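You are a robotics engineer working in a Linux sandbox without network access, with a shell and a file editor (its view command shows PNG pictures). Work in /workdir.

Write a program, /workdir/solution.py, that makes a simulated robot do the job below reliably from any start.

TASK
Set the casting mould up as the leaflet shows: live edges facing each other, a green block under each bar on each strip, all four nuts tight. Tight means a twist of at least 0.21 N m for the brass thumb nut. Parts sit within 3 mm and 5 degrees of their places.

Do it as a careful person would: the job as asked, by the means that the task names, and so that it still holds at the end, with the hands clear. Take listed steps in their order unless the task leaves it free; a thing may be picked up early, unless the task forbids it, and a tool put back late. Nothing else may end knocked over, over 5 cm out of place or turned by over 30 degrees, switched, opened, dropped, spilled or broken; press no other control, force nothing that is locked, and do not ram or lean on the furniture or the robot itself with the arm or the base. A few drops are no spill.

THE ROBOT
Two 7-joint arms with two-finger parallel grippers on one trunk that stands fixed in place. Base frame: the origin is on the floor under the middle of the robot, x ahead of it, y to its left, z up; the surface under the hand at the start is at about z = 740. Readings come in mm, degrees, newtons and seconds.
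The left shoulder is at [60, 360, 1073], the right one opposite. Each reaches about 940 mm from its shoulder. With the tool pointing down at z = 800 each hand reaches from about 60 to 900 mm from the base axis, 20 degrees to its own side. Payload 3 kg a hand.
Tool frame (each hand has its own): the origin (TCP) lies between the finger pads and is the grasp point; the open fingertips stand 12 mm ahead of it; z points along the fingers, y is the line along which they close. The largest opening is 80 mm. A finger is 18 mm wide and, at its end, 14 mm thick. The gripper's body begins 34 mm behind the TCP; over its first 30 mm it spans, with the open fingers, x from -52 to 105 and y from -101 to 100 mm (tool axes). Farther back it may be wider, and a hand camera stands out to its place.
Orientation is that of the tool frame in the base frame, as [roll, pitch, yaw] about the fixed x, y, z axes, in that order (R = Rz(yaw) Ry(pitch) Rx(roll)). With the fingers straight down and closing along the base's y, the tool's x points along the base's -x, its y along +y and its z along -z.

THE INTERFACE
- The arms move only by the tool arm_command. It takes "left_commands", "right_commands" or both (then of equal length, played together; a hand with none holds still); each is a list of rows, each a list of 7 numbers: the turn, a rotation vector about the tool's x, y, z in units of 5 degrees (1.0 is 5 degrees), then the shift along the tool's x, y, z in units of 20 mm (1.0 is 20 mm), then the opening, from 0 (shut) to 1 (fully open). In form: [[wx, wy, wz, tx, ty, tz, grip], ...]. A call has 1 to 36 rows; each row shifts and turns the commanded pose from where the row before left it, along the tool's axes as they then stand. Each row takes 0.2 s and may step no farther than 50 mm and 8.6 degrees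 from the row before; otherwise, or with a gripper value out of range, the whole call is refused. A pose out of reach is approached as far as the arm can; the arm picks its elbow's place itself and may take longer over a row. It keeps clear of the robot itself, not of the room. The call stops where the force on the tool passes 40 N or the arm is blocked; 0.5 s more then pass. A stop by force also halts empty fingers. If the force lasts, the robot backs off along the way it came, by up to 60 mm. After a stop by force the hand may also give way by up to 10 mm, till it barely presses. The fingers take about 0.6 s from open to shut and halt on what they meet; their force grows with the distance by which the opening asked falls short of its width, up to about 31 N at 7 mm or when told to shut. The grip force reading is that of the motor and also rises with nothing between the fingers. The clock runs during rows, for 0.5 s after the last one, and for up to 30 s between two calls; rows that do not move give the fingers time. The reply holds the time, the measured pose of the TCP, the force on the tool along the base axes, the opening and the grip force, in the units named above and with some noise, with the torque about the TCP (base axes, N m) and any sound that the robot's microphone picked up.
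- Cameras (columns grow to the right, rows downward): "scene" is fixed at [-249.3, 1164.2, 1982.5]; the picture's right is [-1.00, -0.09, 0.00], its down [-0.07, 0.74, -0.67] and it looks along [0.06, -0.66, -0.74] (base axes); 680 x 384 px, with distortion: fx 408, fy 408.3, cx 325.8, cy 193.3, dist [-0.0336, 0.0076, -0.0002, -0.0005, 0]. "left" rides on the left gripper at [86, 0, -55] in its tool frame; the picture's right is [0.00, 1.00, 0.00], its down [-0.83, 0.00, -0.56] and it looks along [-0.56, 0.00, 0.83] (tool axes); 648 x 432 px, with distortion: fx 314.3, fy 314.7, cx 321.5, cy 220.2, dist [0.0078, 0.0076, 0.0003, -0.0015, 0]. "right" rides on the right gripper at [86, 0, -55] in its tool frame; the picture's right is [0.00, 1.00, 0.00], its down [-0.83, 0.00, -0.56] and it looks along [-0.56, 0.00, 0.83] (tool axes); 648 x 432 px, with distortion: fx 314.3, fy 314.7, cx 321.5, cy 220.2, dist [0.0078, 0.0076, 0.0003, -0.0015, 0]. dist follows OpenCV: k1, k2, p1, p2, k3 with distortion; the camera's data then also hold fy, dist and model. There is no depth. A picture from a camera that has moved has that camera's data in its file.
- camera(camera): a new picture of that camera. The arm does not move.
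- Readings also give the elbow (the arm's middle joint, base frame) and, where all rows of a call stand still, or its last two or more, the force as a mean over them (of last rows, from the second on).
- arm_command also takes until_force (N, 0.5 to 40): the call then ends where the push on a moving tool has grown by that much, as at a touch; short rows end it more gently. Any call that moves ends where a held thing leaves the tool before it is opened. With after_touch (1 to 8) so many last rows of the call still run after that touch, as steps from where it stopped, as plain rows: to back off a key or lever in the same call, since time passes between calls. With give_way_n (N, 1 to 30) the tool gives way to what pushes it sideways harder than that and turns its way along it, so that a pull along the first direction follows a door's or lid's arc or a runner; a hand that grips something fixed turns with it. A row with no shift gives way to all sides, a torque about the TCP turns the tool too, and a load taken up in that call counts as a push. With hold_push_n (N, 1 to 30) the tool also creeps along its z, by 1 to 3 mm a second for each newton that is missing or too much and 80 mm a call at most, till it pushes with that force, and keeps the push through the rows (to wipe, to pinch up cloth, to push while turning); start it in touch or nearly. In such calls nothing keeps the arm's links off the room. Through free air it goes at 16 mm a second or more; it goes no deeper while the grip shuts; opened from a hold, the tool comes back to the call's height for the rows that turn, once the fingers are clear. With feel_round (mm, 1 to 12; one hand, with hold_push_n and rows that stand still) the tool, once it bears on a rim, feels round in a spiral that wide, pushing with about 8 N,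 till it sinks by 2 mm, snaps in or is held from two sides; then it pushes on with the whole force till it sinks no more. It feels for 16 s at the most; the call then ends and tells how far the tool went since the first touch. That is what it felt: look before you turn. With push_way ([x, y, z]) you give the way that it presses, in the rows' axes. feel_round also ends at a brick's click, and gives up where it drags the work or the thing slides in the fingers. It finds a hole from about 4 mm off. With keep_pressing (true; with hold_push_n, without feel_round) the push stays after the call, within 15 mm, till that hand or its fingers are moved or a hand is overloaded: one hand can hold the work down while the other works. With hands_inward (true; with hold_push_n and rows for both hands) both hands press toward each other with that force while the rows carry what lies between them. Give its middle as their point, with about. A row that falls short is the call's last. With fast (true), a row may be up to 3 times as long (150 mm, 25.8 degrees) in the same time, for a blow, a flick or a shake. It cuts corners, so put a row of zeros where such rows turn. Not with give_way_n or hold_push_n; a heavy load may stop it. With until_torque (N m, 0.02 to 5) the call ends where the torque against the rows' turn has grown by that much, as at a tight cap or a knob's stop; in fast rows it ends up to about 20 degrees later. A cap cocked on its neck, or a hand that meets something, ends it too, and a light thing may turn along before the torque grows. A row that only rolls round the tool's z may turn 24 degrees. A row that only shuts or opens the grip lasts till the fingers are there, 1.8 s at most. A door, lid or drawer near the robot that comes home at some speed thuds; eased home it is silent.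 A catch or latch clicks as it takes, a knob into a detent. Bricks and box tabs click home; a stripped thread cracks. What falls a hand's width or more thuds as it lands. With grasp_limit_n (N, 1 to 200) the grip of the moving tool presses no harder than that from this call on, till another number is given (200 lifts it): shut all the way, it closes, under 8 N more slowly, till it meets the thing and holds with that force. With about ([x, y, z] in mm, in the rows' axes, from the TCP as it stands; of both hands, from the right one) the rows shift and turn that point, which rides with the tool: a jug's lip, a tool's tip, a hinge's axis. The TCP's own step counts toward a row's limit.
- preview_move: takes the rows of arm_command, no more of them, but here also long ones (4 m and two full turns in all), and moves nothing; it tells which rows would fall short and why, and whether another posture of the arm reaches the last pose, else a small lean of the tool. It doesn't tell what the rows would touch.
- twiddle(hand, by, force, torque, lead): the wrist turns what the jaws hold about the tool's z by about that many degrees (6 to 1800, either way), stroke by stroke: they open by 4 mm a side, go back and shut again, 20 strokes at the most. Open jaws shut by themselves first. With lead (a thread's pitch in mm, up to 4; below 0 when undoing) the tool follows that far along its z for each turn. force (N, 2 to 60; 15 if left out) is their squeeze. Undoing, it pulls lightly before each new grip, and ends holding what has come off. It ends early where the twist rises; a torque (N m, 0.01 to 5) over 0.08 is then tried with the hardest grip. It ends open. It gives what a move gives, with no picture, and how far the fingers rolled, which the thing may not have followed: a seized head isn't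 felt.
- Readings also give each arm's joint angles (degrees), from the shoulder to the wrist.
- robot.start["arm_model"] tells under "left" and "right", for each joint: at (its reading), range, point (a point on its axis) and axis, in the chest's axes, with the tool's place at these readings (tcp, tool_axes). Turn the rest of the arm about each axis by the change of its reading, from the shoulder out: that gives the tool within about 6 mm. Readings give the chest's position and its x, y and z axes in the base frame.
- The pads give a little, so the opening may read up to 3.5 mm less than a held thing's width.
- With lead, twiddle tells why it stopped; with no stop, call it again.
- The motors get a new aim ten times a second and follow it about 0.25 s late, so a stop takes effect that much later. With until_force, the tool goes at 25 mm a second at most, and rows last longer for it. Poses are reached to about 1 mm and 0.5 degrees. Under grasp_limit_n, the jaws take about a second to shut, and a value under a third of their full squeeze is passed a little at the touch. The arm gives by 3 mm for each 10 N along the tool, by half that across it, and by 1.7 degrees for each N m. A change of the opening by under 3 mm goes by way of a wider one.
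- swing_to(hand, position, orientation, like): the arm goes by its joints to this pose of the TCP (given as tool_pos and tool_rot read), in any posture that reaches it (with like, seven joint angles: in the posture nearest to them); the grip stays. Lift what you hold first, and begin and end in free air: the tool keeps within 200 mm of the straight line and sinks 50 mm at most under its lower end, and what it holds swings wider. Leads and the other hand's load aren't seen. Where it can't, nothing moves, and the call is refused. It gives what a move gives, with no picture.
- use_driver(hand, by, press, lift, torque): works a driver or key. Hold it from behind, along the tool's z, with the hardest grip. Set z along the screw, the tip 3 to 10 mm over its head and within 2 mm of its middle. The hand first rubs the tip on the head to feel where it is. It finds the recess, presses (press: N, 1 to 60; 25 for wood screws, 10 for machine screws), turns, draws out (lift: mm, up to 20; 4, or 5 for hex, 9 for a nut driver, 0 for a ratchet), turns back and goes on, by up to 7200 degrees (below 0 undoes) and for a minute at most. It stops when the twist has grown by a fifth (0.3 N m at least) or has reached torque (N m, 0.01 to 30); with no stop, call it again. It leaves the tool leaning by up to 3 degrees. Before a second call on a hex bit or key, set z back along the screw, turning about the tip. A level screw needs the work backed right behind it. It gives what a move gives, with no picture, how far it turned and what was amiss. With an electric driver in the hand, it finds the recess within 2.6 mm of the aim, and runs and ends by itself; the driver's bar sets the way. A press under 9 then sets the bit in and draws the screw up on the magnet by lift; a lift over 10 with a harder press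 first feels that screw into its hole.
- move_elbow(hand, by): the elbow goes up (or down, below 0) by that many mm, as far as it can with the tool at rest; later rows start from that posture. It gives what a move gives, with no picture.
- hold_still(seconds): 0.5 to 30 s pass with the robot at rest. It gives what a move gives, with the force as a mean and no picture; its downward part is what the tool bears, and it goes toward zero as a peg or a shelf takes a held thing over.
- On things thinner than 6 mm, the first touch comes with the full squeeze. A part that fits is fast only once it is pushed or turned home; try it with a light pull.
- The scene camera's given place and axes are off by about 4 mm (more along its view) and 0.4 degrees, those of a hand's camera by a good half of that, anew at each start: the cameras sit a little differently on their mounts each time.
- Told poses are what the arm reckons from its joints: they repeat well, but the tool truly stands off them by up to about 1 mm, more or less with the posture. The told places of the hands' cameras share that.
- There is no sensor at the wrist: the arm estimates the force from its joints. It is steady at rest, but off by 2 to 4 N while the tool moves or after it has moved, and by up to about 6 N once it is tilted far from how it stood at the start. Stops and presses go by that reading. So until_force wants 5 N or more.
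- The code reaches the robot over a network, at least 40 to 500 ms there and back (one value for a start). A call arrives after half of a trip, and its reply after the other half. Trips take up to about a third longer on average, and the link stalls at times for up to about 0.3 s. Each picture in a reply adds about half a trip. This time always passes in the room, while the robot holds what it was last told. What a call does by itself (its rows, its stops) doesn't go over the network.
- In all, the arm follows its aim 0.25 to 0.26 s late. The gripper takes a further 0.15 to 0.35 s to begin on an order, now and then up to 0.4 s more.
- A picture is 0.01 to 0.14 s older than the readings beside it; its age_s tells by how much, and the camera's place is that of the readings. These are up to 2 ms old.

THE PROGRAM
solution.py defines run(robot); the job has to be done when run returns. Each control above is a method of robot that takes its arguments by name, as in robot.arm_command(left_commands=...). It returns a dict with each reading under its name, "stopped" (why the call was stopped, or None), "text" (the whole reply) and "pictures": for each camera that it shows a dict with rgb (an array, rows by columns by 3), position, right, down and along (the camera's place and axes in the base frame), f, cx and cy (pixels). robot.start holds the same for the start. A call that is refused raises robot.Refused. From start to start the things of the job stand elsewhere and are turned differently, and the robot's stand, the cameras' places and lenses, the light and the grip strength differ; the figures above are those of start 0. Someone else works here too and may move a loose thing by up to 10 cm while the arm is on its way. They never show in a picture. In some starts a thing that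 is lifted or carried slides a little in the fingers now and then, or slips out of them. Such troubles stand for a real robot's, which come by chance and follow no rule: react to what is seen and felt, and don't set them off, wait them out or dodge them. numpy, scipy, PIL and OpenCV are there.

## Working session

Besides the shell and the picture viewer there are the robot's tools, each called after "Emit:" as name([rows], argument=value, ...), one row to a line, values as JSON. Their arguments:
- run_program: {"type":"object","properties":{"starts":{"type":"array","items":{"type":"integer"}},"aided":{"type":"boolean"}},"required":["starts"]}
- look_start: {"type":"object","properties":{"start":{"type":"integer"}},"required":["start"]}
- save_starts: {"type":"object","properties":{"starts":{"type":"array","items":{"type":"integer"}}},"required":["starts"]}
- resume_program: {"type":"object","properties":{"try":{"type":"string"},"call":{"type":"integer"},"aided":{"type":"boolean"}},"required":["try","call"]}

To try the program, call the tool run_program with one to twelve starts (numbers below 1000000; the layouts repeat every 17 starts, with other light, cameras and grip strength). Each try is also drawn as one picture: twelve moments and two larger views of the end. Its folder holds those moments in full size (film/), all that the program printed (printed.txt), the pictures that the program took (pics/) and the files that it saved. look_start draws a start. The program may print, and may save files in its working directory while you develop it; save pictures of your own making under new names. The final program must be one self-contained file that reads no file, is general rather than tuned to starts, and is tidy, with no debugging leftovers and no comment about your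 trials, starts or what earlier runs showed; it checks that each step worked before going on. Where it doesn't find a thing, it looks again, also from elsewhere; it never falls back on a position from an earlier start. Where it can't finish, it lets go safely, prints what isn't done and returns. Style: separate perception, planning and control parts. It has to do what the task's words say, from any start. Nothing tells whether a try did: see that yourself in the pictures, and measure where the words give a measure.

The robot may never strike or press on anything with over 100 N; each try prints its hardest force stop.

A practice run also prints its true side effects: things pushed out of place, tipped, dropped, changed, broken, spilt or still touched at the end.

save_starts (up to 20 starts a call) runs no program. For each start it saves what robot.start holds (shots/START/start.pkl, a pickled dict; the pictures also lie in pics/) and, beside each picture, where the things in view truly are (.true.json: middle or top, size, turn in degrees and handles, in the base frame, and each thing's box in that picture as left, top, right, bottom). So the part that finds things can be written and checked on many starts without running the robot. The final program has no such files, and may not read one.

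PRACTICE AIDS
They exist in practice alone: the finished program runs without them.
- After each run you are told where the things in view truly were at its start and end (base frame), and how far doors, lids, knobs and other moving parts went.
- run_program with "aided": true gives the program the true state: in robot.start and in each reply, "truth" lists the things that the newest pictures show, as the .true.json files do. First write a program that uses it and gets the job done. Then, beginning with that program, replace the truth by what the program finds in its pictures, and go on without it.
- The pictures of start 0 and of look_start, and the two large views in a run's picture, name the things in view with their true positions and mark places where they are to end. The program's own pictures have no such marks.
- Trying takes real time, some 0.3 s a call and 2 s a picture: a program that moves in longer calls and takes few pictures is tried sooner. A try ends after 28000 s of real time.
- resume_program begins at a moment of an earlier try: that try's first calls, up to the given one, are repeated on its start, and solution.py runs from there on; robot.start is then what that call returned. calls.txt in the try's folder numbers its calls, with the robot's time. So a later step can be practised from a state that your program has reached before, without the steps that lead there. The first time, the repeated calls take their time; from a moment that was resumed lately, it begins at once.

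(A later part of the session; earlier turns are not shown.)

```bash
cd /workdir && ls && wc -l src/*.py dev/*.py
```

```text
__pycache__
dev
pics
runs
shots
solution.py
src
start0
    16 src/00_head.py
   274 src/10_geometry.py
   318 src/20_vision.py
   206 src/30_search.py
   113 src/35_bench.py
   409 src/40_planning.py
   120 src/50_arm.py
   322 src/60_skills.py
   107 src/70_job.py
  1885 dev/built.py
    36 dev/data.py
    24 dev/dbg.py
    31 dev/exp0.py
    78 dev/exp1.py
    17 dev/exp2.py
    28 dev/exp3.py
    13 dev/exp4.py
    31 dev/lib0.py
    41 dev/log.py
    71 dev/meas.py
     9 dev/mont.py
    14 dev/plans.py
    17 dev/show.py
    12 dev/t1.py
    16 dev/t2.py
     7 dev/t3.py
    15 dev/t4.py
    33 dev/tdet.py
    35 dev/tplan.py
    14 dev/vt.py
  4312 total
```

```bash
cd /workdir && cat src/00_head.py src/10_geometry.py src/20_vision.py
```

```text
"""Set up the casting mould: strips, long walls, short walls, blocks, bars, nuts.

The file has five parts: geometry, perception, planning, control and the job itself.
Lengths are in mm and angles in degrees; a pose is a 4 x 4 matrix in the robot's base frame.
"""
import collections
import functools
import itertools
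import math
from dataclasses import dataclass, field

import cv2
import numpy as np
from scipy.spatial import ConvexHull
from scipy.spatial.transform import Rotation


# ======================================================================================
# Geometry: poses, and the shapes of the parts and of the gripper
# ======================================================================================

UP = np.array([0.0, 0.0, 1.0])
DOWN = np.diag([-1.0, 1.0, -1.0, 1.0])
TABLE_Z = 740.0
BOARD_HEIGHT = 9.0
PLATE = 18.0
FULL_OPENING = 80.0
GROOVE_DEPTH = 6.0
STUD_X, STUD_Y, STUD_TOP = 55.0, 77.0, 76.0
STUDS = [(sx * STUD_X, sy * STUD_Y) for sx in (-1, 1) for sy in (-1, 1)]


def shift(x=0.0, y=0.0, z=0.0):
    pose = np.eye(4)
    pose[:3, 3] = x, y, z
    return pose


def turn(x=0.0, y=0.0, z=0.0):
    """The pose of a rotation vector given in degrees."""
    pose = np.eye(4)
    pose[:3, :3] = Rotation.from_rotvec([x, y, z], degrees=True).as_matrix()
    return pose


def inverse(pose):
    result = np.eye(4)
    result[:3, :3] = pose[:3, :3].T
    result[:3, 3] = -pose[:3, :3].T @ pose[:3, 3]
    return result


def transform(pose, points):
    return np.asarray(points, float) @ pose[:3, :3].T + pose[:3, 3]


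def rotation_vector(pose):
    return Rotation.from_matrix(pose[:3, :3]).as_rotvec(degrees=True)


def unit(vectors):
    vectors = np.asarray(vectors, float)
    return vectors / np.maximum(np.linalg.norm(vectors, axis=-1, keepdims=True), 1e-9)


def heading(pose):
    """The direction of a pose's x axis, seen from above."""
    return math.degrees(math.atan2(pose[1, 0], pose[0, 0]))


def tilt(pose):
    return math.degrees(math.acos(np.clip(pose[2, 2], -1.0, 1.0)))


def wrap(angle, period=360.0):
    return (angle + period / 2) % period - period / 2


def distance(a, b):
    return float(np.linalg.norm(a[:3, 3] - b[:3, 3]))


def angle_between(a, b):
    return math.degrees(math.acos(np.clip((np.sum(a[:3, :3] * b[:3, :3]) - 1) / 2, -1.0, 1.0)))


def raised(pose, height):
    return shift(z=height) @ pose


def upright(pose):
    """The pose with its z axis turned straight up by the shortest way."""
    axis = np.cross(pose[:3, 2], UP)
    if np.linalg.norm(axis) < 1e-6:
        axis = pose[:3, 1]
    result = turn(*(unit(axis) * tilt(pose))) @ pose
    result[:3, 3] = pose[:3, 3]
    return result


def rectangle(half_x, half_y, x=0.0, y=0.0):
    return np.array([(-1, -1), (1, -1), (1, 1), (-1, 1)]) * (half_x, half_y) + (x, y)


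def circle(radius, count, x=0.0, y=0.0):
    angles = np.arange(count) * 2 * np.pi / count
    return radius * np.c_[np.cos(angles), np.sin(angles)] + (x, y)


def extrude(outline, low, high):
    return np.vstack([np.c_[outline, np.full(len(outline), z)] for z in (low, high)])


class Solid:
    """A convex body, kept as its corners and its bounding planes."""

    def __init__(self, corners):
        self.corners = np.asarray(corners, float)
        self.planes = np.unique(ConvexHull(self.corners).equations.round(6), axis=0)

    def depth_outside(self, points):
        return (points @ self.planes[:, :3].T + self.planes[:, 3]).max(axis=-1)

    def skin(self, spacing):
        """Points all over the surface."""
        points = []
        for triangle in self.corners[ConvexHull(self.corners).simplices]:
            count = math.ceil(np.linalg.norm(triangle - np.roll(triangle, 1, axis=0), axis=1).max() / spacing)
            a, b = np.triu_indices(count + 1)
            points.append(np.c_[a, b - a, count - b] @ triangle / count)
        points = np.vstack(points)
        outer_first = points[np.argsort(-np.linalg.norm(points - points.mean(axis=0), axis=1))]
        return outer_first[np.unique(np.round(outer_first / spacing), axis=0, return_index=True)[1]]

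    def hides(self, points, eye, margin):
        """Which points are behind or in the body, grown by the margin, as seen from the eye."""
        start = points @ self.planes[:, :3].T + self.planes[:, 3] - margin
        slope = (eye - points) @ self.planes[:, :3].T
        slope = np.where(np.abs(slope) < 1e-9, 1e-9, slope)
        crossing = -start / slope
        enters = np.where(slope < 0, crossing, 0.0).max(axis=1)
        leaves = np.where(slope > 0, crossing, 1.0).min(axis=1)
        return np.maximum(enters, 0.0) < np.minimum(leaves, 1.0)


class Shape:
    """A part in its own frame: convex solids, and sample points along its edges.

    An edge sample holds a point, its tangent, the normals of the two faces that meet there,
    the radius by which the edge is rounded, and whether it is the rim of a recess.
    """

    def __init__(self, size, step, finest=3.5):
        self.size = np.array(size, float)
        self.step, self.finest = step, finest
        self.solids, self.self_hiding, self.coloured = [], [], []
        self.edges = np.zeros((0, 14))

    def skin(self):
        return np.vstack([solid.skin(0.6 * self.step) for solid in self.solids])

    def add_edge(self, a, b, normal_a, normal_b, radius=0.0, recess=False, step=None):
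        a, b = np.asarray(a, float), np.asarray(b, float)
        count = max(1, round(np.linalg.norm(b - a) / (step or self.step)))
        inset = radius * (np.asarray(normal_a, float) + normal_b)
        points = a + (b - a) * ((np.arange(count) + 0.5) / count)[:, None] - inset
        rest = np.r_[unit(b - a), normal_a, normal_b, radius, recess]
        self.edges = np.vstack([self.edges, np.c_[points, np.tile(rest, (count, 1))]])

    def add_rim(self, outline, z, facing, radius=0.0, recess=False):
        """The border of a level face (outline anticlockwise) that looks up (1) or down (-1)."""
        for a, b in zip(outline, np.roll(outline, -1, axis=0)):
            side = unit([b[1] - a[1], a[0] - b[0], 0.0]) * (-1 if recess else 1)
            step = min(self.step, max(np.linalg.norm(b - a) / 3, self.finest))
            self.add_edge((*a, z), (*b, z), facing * UP, side, radius, recess, step)

    def add_prism(self, outline, low, high, radius=0.0):
        self.add_rim(outline, high, 1, radius)
        self.add_rim(outline, low, -1, radius)
        for before, corner, after in zip(np.roll(outline, 1, axis=0), outline, np.roll(outline, -1, axis=0)):
            first, second = unit(corner - before), unit(after - corner)
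            if first[0] * second[1] - first[1] * second[0] > 0.05:
                sharp = first @ second < 0.5
                self.add_edge((*corner, low), (*corner, high), (first[1], -first[0], 0.0),
                              (second[1], -second[0], 0.0), radius * sharp, step=min(self.step, 5.0))
        self.solids.append(Solid(extrude(outline, low, high)))


def base_shape():
    """The base plate; its origin is the middle of its top face."""
    shape = Shape((290, 190, PLATE), 9.0)
    shape.add_rim(rectangle(145, 95), 0.0, 1)
    shape.add_rim(rectangle(99.4, 49.4), 0.0, 1)
    half = np.array([(125.6, -62.6), (125.6, -49.4), (112.6, -49.4), (112.6, 49.4), (125.6, 49.4), (125.6, 62.6)])
    shape.add_rim(np.vstack([half, -half]), 0.0, 1, recess=True)
    shape.edges[:, 13] = 1.0
    shape.solids = [Solid(extrude(rectangle(145, 95), -PLATE, 0.0))]
    shape.self_hiding = [Solid(extrude(circle(6.0, 8, x, y), 0.0, STUD_TOP)) for x, y in STUDS]
    shape.solids += [Solid(extrude(circle(4.2, 8, x, y), 0.0, STUD_TOP)) for x, y in STUDS]
    shape.coloured = [extrude(rectangle(145, 95), 0.0, 0.0)]
    return shape


def wall_shape(length, slotted):
    """A wall; the long one has two slots in its -y face."""
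    shape = Shape((length, 12, 42), 7.0 if slotted else 5.0, finest=1.4)
    outline = rectangle(length / 2, 6)
    if slotted:
        slots = [(x + dx, y) for x in (-106, 106) for dx, y in ((-6.6, -6), (-6.6, -2), (6.6, -2), (6.6, -6))]
        outline = np.vstack([outline[:1], slots, outline[1:]])
    shape.add_prism(outline, -21, 21, radius=0.6)
    shape.coloured = [shape.solids[0].corners]
    return shape


def strip_shape(live_edge):
    """A timber strip with its sawn face at +y and its live edge toward -y."""
    shape = Shape((196, 38, 24), 7.0)
    outline = np.vstack([np.c_[np.r_[-98, np.arange(-84, 85, 12), 98], live_edge], [(98, 19), (-98, 19)]])
    shape.add_prism(outline, -12, 12)
    shape.live_edge = outline[:-2]
    shape.coloured = [extrude(rectangle(98, 14.5, y=4.5), 12, 12)]
    return shape


def bar_shape():
    shape = Shape((184, 22, 12), 6.0)
    shape.add_prism(rectangle(92, 11), -6, 6, radius=0.3)
    for x in (-STUD_Y, STUD_Y):
        for facing in (1, -1):
            shape.add_rim(circle(5.05, 12, x), 6 * facing, facing, recess=True)
    shape.coloured = [extrude(rectangle(70, 11), 6, 6)]
    return shape


def block_shape():
    shape = Shape((24, 24, 22), 4.0)
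    shape.add_prism(circle(12.05, 28), -11, 11, radius=0.6)
    shape.coloured = [shape.solids[0].corners]
    return shape


def nut_shape():
    """A knurled disc with a narrow collar below it."""
    shape = Shape((29, 29, 15), 4.0)
    shape.add_prism(circle(14.1, 28), -2.5, 7.5, radius=0.6)
    shape.add_prism(circle(7.8, 16), -7.5, -2.5)
    shape.edges = shape.edges[(np.abs(shape.edges[:, 2] + 2.5) > 0.01)]
    for facing in (1, -1):
        shape.add_rim(circle(4.3, 12), 7.5 * facing, facing, recess=True)
    shape.self_hiding = [Solid(extrude(circle(12.5, 12), -1.5, 6.0))]
    shape.coloured = [solid.corners for solid in shape.solids]
    return shape


SHAPES = {
    "base": base_shape(),
    "red strip": strip_shape([-11.1, -12.8, -14.8, -16.8, -18.3, -18.9, -18.3, -16.3, -14.0, -13.8, -12.2,
                              -11.1, -10.5, -11.0, -12.0, -14.0, -17.4]),
    "yellow strip": strip_shape([-15.9, -16.7, -17.0, -18.4, -18.8, -15.3, -13.2, -12.2, -11.0, -10.0, -9.9,
                                 -11.2, -13.2, -13.5, -14.7, -16.6, -18.7]),
    "long wall": wall_shape(250, slotted=True),
    "short wall": wall_shape(106, slotted=False),
    "block": block_shape(),
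    "bar": bar_shape(),
    "nut": nut_shape(),
}
ROUND = ("block", "nut")


def lowest(kind, pose):
    return min(transform(pose, solid.corners)[:, 2].min() for solid in SHAPES[kind].solids)


def finger_boxes(opening):
    """The fingers as boxes in the tool frame: rows of middle and half size."""
    gap = opening / 2
    boxes = [(0, gap + 7.0, 2, 9, 7.0, 10), (0, gap + 12, -14, 10, 8, 6), (0, gap + 18, -29, 10.5, 9, 9)]
    return np.array([(x, side * y, z, a, b, c) for side in (-1, 1) for x, y, z, a, b, c in boxes])


HAND_BOXES = np.array([(0, 0, -46, 22, 102, 11), (0, 0, -80, 32, 102, 25), (-41, 0, -67, 12, 18, 20),
                       (91, 0, -68, 18, 14, 17), (55, 0, -88, 25, 8, 12), (0, 0, -170, 55, 55, 65)], float)
BOX_SIGNS = np.array(list(itertools.product((-1, 1), repeat=3)))


def box_corners(boxes):
    return boxes[:, None, :3] + BOX_SIGNS * boxes[:, None, 3:]


# ======================================================================================
# Perception, 1: pictures, colours and the fitting of a known shape to its edges
# ======================================================================================

def ramp(values, low, high):
    return np.clip((values - low) / (high - low), 0.0, 1.0)


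def glints(rgb, metal):
    """The small, very bright patches that border on the metal's own colour."""
    bright = (rgb[..., :2].min(axis=2) > 205).astype(np.uint8)
    count, labels, stats, _ = cv2.connectedComponentsWithStats(bright)
    beside = np.bincount(labels.ravel(), cv2.dilate(metal, np.ones((7, 7), np.uint8)).ravel(), count)
    keep = (stats[:, 2:4].max(axis=1) < 150) & (beside > 0.05 * stats[:, 4])
    keep[0] = False
    return cv2.morphologyEx(np.maximum(metal, keep[labels]), cv2.MORPH_CLOSE, np.ones((3, 3), np.uint8))


def colour_map(rgb, kind):
    """For each pixel, how much it looks like the material of a kind of part (0 to 1)."""
    smooth = cv2.GaussianBlur(rgb, (0, 0), 0.7)
    red, green, blue = np.log(smooth + 6.0).transpose(2, 0, 1)
    warm, yellow = red - green, green - blue
    if kind == "base":
        return ramp(-np.hypot(warm, yellow), -0.24, -0.14) * ramp(smooth[..., 1], 60, 115)
    if kind == "bar":
        return ramp(blue - red, -0.28, -0.14) * ramp(warm, -0.26, -0.16) * ramp(red - blue, -0.45, -0.3)
    if kind.endswith("wall"):
        return ramp(-yellow, 0.14, 0.25) * ramp(-warm, 0.05, 0.2)
    if kind == "block":
        return ramp(yellow - warm / 2, 0.46, 0.6) * ramp(-warm, 0.2, 0.35)
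    if kind == "red strip":
        return ramp(warm - yellow / 2, 0.33, 0.46) * ramp(yellow, -0.12, 0.02) * ramp(smooth[..., 0], 30, 55)
    if kind == "yellow strip":
        return ramp(yellow, 0.44, 0.56) * ramp(-warm, -0.5, -0.4) * ramp(warm, 0.03, 0.13) * ramp(smooth[..., 0], 40, 70)
    if kind == "nut":
        return glints(rgb, ramp(yellow, 0.46, 0.68) * ramp(-warm, -0.55, -0.42) * ramp(warm, -0.25, -0.1))
    grey = np.hypot(warm, yellow) < 0.2
    warm, yellow = (shade - (np.median(shade[grey]) if grey.any() else 0.0) for shade in (warm, yellow))
    if kind == "mat":
        return ramp(yellow, 0.06, 0.12) * ramp(-warm, 0.12, 0.2)
    if kind == "cloth":
        return ramp(warm, 0.38, 0.46) * ramp(yellow, 0.1, 0.2)
    if kind == "basket":
        return np.maximum(ramp(-warm - yellow, 0.12, 0.2) * ramp(-yellow, 0.0, 0.05),
                          ramp(warm, 0.2, 0.3) * ramp(-yellow, 0.0, 0.1))
    return ramp(yellow, 0.15, 0.25) * ramp(warm, 0.04, 0.12) * ramp(-warm, -0.45, -0.38)


@dataclass
class Mount:
    """How a hand's camera truly sits, relative to where it is told to be."""
    correction: np.ndarray = field(default_factory=lambda: np.eye(4))
    calibrated: bool = False


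class View:
    """A picture of a hand camera with the tool's pose and opening at that moment."""

    def __init__(self, picture, tool, opening, mount):
        self.pixels = np.asarray(picture["rgb"], np.uint8)
        self.height, self.width = self.pixels.shape[:2]
        self.focal = np.array([picture["f"], picture.get("fy", picture["f"])], float)
        self.centre = np.array([picture["cx"], picture["cy"]], float)
        self.distortion = np.asarray(picture.get("dist", np.zeros(5)), float)
        self.told = shift(*picture["position"])
        axes = np.array([picture["right"], picture["down"], picture["along"]], float).T
        self.told[:3, :3] = Rotation.from_matrix(axes).as_matrix()
        self.tool, self.opening, self.mount = tool, opening, mount
        self.rgb = self.pixels.astype(np.float32)
        self._colours, self._clear = {}, {}

    @property
    def pose(self):
        return self.told @ self.mount.correction

    @property
    def eye(self):
        return self.pose[:3, 3]

    def colour(self, kind):
        if kind not in self._colours:
            self._colours[kind] = colour_map(self.rgb, kind).astype(np.float32)
        return self._colours[kind]

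    def project(self, points):
        """Pixels and depths of points given in the base frame."""
        local = transform(inverse(self.pose), points)
        depth = np.maximum(local[..., 2], 1.0)
        x, y = np.clip(local[..., 0] / depth, -4, 4), np.clip(local[..., 1] / depth, -4, 4)
        k1, k2, p1, p2, k3 = self.distortion
        r2 = x * x + y * y
        capped = np.minimum(r2, 2.0)
        scale = 1 + capped * (k1 + capped * (k2 + capped * k3))
        bent = np.stack([x * scale + 2 * p1 * x * y + p2 * (r2 + 2 * x * x),
                         y * scale + 2 * p2 * x * y + p1 * (r2 + 2 * y * y)], axis=-1)
        return bent * self.focal + self.centre, depth

    def paint(self, bodies):
        """The mask of convex bodies, each given by its corners in the base frame."""
        mask = np.zeros((self.height, self.width), np.uint8)
        for corners in bodies:
            pixels, depth = self.project(corners)
            if (depth > 5.0).sum() >= 3:
                hull = cv2.convexHull(np.round(pixels[depth > 5.0] * 8).astype(np.int32))
                cv2.fillConvexPoly(mask, hull, 1, shift=3)
        return mask

    @property
    def clear(self):
        """The mask of pixels that show neither the fingers nor the picture's border."""
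        calibrated = self.mount.calibrated
        if calibrated not in self._clear:
            fingers = self.paint(transform(self.tool, box_corners(finger_boxes(self.opening))))
            grow = 9 if calibrated else 35
            clear = 1 - cv2.dilate(fingers, cv2.getStructuringElement(cv2.MORPH_ELLIPSE, (grow, grow)))
            clear[:4], clear[-3:], clear[:, :3], clear[:, -3:] = 0, 0, 0, 0
            self._clear[calibrated] = clear.astype(np.float32)
        return self._clear[calibrated]

    @staticmethod
    def sample(image, pixels, method=cv2.INTER_LINEAR):
        grid = np.asarray(pixels, np.float32).reshape(len(pixels), -1, 2)
        values = cv2.remap(image, grid, None, method, borderMode=cv2.BORDER_CONSTANT)
        return values.reshape(pixels.shape[:-1] + image.shape[2:])

    def shows(self, points):
        return self.sample(self.clear, self.project(points)[0]) > 0.99


def hidden_by(things, points, eye, margin):
    """Which points lie behind or right beside the things, given as (kind, pose) pairs."""
    hidden = np.zeros(len(points), bool)
    if not len(points):
        return hidden
    middle = points.mean(axis=0)
    spread = np.linalg.norm(points - middle, axis=1).max()
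    for kind, pose in things:
        along = np.clip((pose[:3, 3] - middle) @ (eye - middle) / np.sum((eye - middle) ** 2), 0, 1)
        if np.linalg.norm(pose[:3, 3] - middle - along * (eye - middle)) < spread + SHAPES[kind].size[0]:
            back = inverse(pose)
            for solid in SHAPES[kind].solids:
                hidden |= solid.hides(transform(back, points), transform(back, eye), margin)
    return hidden


def visible_edges(kind, pose, view, others):
    """The edge samples that a view should show: points and tangents in the part's frame,
    the way out of the part, and which of them lie on its outline."""
    shape = SHAPES[kind]
    core, tangent, normal_a, normal_b = (shape.edges[:, i:i + 3] for i in (0, 3, 6, 9))
    radius, recess = shape.edges[:, 12:13], shape.edges[:, 13] > 0
    eye = transform(inverse(pose), view.eye)
    sight = unit(eye - core)
    facing_a, facing_b = (normal_a * sight).sum(axis=1), (normal_b * sight).sum(axis=1)
    outline = (facing_a * facing_b < 0) & ~recess
    crease = (facing_a > 0.15) & ((facing_b > 0.15) | recess)
    upright_edge = np.abs(tangent[:, 2]) > 0.9
    crease &= ~upright_edge | ((normal_a * normal_b).sum(axis=1) < 0.5)
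    middle = unit(normal_a + normal_b)
    across = unit(np.cross(tangent, sight))
    across *= np.where((across * middle).sum(axis=1, keepdims=True) < 0, -1, 1)
    points = core + radius * np.where(outline[:, None], across, middle)
    keep = (outline | crease) & (np.abs((tangent * sight).sum(axis=1)) < 0.96)
    for solid in shape.self_hiding:
        keep &= ~solid.hides(points, eye, 0.0)
    world = transform(pose, points)
    keep &= view.shows(world)
    keep[keep] = ~hidden_by(others, world[keep], view.eye, 2.5 if kind == "base" else 0.8)
    return points[keep], tangent[keep], across[keep], outline[keep]


@dataclass
class Matches:
    """Edge samples of a part with the places where a picture shows those edges."""
    view: View
    points: np.ndarray
    pixels: np.ndarray
    normals: np.ndarray
    weights: np.ndarray
    outline: np.ndarray
    lengthwise: np.ndarray

    def residuals(self, pose):
        return ((self.view.project(transform(pose, self.points))[0] - self.pixels) * self.normals).sum(axis=1)


def match_edges(kind, pose, view, others, reach):
    """Search across each visible edge, up to `reach` mm, for the step in the picture."""
    points, tangents, outward, outline = visible_edges(kind, pose, view, others)
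    if len(points) < 3:
        return None
    pixels, depth = view.project(transform(pose, points))
    along = unit(view.project(transform(pose, points + 0.2 * tangents))[0] - pixels)
    normals = np.c_[along[:, 1], -along[:, 0]]
    out = view.project(transform(pose, points + 0.2 * outward))[0] - pixels
    normals *= np.where((normals * out).sum(axis=1) < 0, -1, 1)[:, None]
    span = np.maximum(reach * view.focal[0] / depth, 2.0)
    spacing = np.maximum(span / 12, 0.4)
    offsets = spacing[:, None] * np.arange(-19, 20)
    line = pixels[:, None] + offsets[..., None] * normals[:, None]
    profile = sum(view.sample(view.rgb, line + side * along[:, None], cv2.INTER_CUBIC) for side in (-1, 0, 1)) / 3
    before, after = profile[:, 3:-7], profile[:, 7:-3]
    step = np.linalg.norm(after - before, axis=2)
    contrast = step / (np.linalg.norm(after + before, axis=2) / 2 + 40.0)
    colour = view.sample(view.colour(kind), line)
    inside, outside = np.maximum(colour[:, :-10], colour[:, 2:-8]), colour[:, 10:]
    if kind == "base":
        evidence = np.where((before - after).sum(axis=2) > 0, 1.0, 0.0) * (0.2 + inside)
    elif kind == "bar":
        evidence = 0.3 + 0.7 * np.maximum(inside, outside)
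    elif kind.endswith("strip"):
        evidence = 0.05 + np.where(outline[:, None], inside * (1 - 0.6 * outside), np.maximum(inside, outside))
    else:
        evidence = np.where(outline[:, None], 0.03 + inside * (1 - 0.8 * outside), 0.5 * np.maximum(inside, outside))
    offsets = offsets[:, 5:-5]
    usable = np.zeros(step.shape, bool)
    usable[:, 1:-1] = (step[:, 1:-1] >= step[:, :-2]) & (step[:, 1:-1] > step[:, 2:])
    usable &= (np.abs(offsets) <= span[:, None]) & (view.sample(view.clear, line[:, 5:-5]) > 0.99)
    strength = usable * np.tanh(contrast / 0.2) * evidence
    best = np.clip((strength * np.exp(-0.7 * (offsets / span[:, None]) ** 2)).argmax(axis=1), 1, step.shape[1] - 2)
    rows = np.arange(len(best))
    left, peak, right = (step[rows, best + i] for i in (-1, 0, 1))
    fine = np.clip(0.5 * (left - right) / np.minimum(left - 2 * peak + right, -1e-6), -1, 1)
    found = pixels + (offsets[rows, best] + fine * spacing)[:, None] * normals
    return Matches(view, points, found, normals, ramp(strength[rows, best], 0.05, 0.35), outline,
                   np.abs(tangents[:, 0]) > 0.8)


def nudged(pose, step):
    """The pose after a shift (mm) and a turn (degrees) along its own axes."""
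    return pose @ shift(*step[:3]) @ turn(*step[3:])


def pose_error(reference, pose):
    relative = inverse(reference) @ pose
    return np.r_[relative[:3, 3], rotation_vector(relative)]


def pose_jacobian(match, pose):
    """How the residuals of the matches change with a nudge of the part's pose."""
    view = match.view
    relative = inverse(view.pose) @ pose
    local = transform(relative, match.points)
    gradient = match.normals * view.focal / local[:, 2:]
    gradient = np.c_[gradient, -(gradient * local[:, :2]).sum(axis=1) / local[:, 2]]
    own = gradient @ relative[:3, :3]
    part = np.c_[own, np.radians(np.cross(match.points, own))]
    camera = -np.c_[gradient, np.radians(np.cross(local, gradient))]
    return part, camera


@dataclass
class Fit:
    """A part's pose as the pictures show it, and how well they bear it out."""
    pose: np.ndarray
    support: float = 0.0
    count: int = 0
    spread: np.ndarray = field(default_factory=lambda: np.full(6, 99.0))
    score: float = 0.0


def fit_shape(kind, guess, views, freedom, reach=4.0, others=(), mount=None):
    """Refine a pose on the edges in the views. `freedom` is how far it may be off along and about
    its own axes. With a mount, that camera's seat on its hand is refined as well."""
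    pose = guess.copy()
    prior = 1.0 / np.r_[freedom, (3.0, 3.0, 3.0, 0.3, 0.3, 0.3) if mount else ()] ** 2
    size = len(prior)
    reaches = [reach] + [reach * 0.6 ** i for i in range(8) if reach * 0.6 ** i > 1.0] + [0.8]
    for reach in reaches:
        matches = [m for m in (match_edges(kind, pose, view, others, reach) for view in views) if m]
        if not matches:
            return Fit(guess)
        for _ in range(3):
            offset = np.r_[pose_error(guess, pose), pose_error(np.eye(4), mount.correction) if mount else ()]
            normal, slope = np.diag(prior), prior * offset
            for match in matches:
                residuals = match.residuals(pose)
                scale = max(0.35, 0.25 * reach * match.view.focal[0] / np.linalg.norm(match.view.eye - pose[:3, 3]))
                weights = match.weights / (1 + (residuals / scale) ** 2) / max(scale, 0.7) ** 2
                jacobian = np.hstack(pose_jacobian(match, pose))[:, :size]
                normal = normal + jacobian.T @ (jacobian * weights[:, None])
                slope = slope + jacobian.T @ (weights * residuals)
            step = -np.linalg.solve(normal, slope)
            pose = nudged(pose, step[:6])
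            if mount:
                mount.correction = nudged(mount.correction, step[6:])
    hits = np.concatenate([(np.abs(m.residuals(pose)) < 1.2) & (m.weights > 0.15) for m in matches])
    votes = np.concatenate([np.where(m.outline | (kind == "base"), 1.0, 0.4) for m in matches])
    lengthwise = np.concatenate([m.lengthwise for m in matches])
    support = float(hits @ votes / (votes.sum() + 2.0))
    if kind not in ROUND and (~lengthwise).sum() > 10:
        support = math.sqrt(support * (hits @ (votes * ~lengthwise) + 1) / (votes @ ~lengthwise + 2))
    return Fit(pose, support, int(hits.sum()), np.sqrt(np.diag(np.linalg.inv(normal)))[:6])


def colour_agreement(kind, pose, views, others=()):
    """The share of the part's picture that has its colour, and of a band around it that has too."""
    shape = SHAPES[kind]
    sums = np.zeros(4)
    for view in views:
        body = view.paint([transform(pose, solid.corners) for solid in shape.solids])
        if not body.any():
            continue
        x, y, width, height = cv2.boundingRect(body)
        window = np.s_[max(y - 12, 0):y + height + 12, max(x - 12, 0):x + width + 12]
        covered = view.paint([transform(p, solid.corners) for k, p in others for solid in SHAPES[k].solids[k == "base":]])
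        valid = view.clear[window] * (1 - cv2.dilate(covered[window], np.ones((3, 3), np.uint8)))
        face = view.paint([transform(pose, corners) for corners in shape.coloured])[window]
        inner = cv2.erode(face, np.ones((3, 3), np.uint8)) * valid
        band = int(np.clip(2.5 * view.focal[0] / np.linalg.norm(view.eye - pose[:3, 3]), 3, 8))
        grown = [cv2.dilate(body[window], np.ones((2 * n + 1, 2 * n + 1), np.uint8)) for n in (1, band + 1)]
        ring = (grown[1] - grown[0]) * valid
        colour = view.colour(kind)[window]
        sums += (colour * inner).sum(), inner.sum(), (colour * ring).sum(), ring.sum()
    return sums[0] / (sums[1] + 10.0), sums[2] / (sums[3] + 10.0)
```

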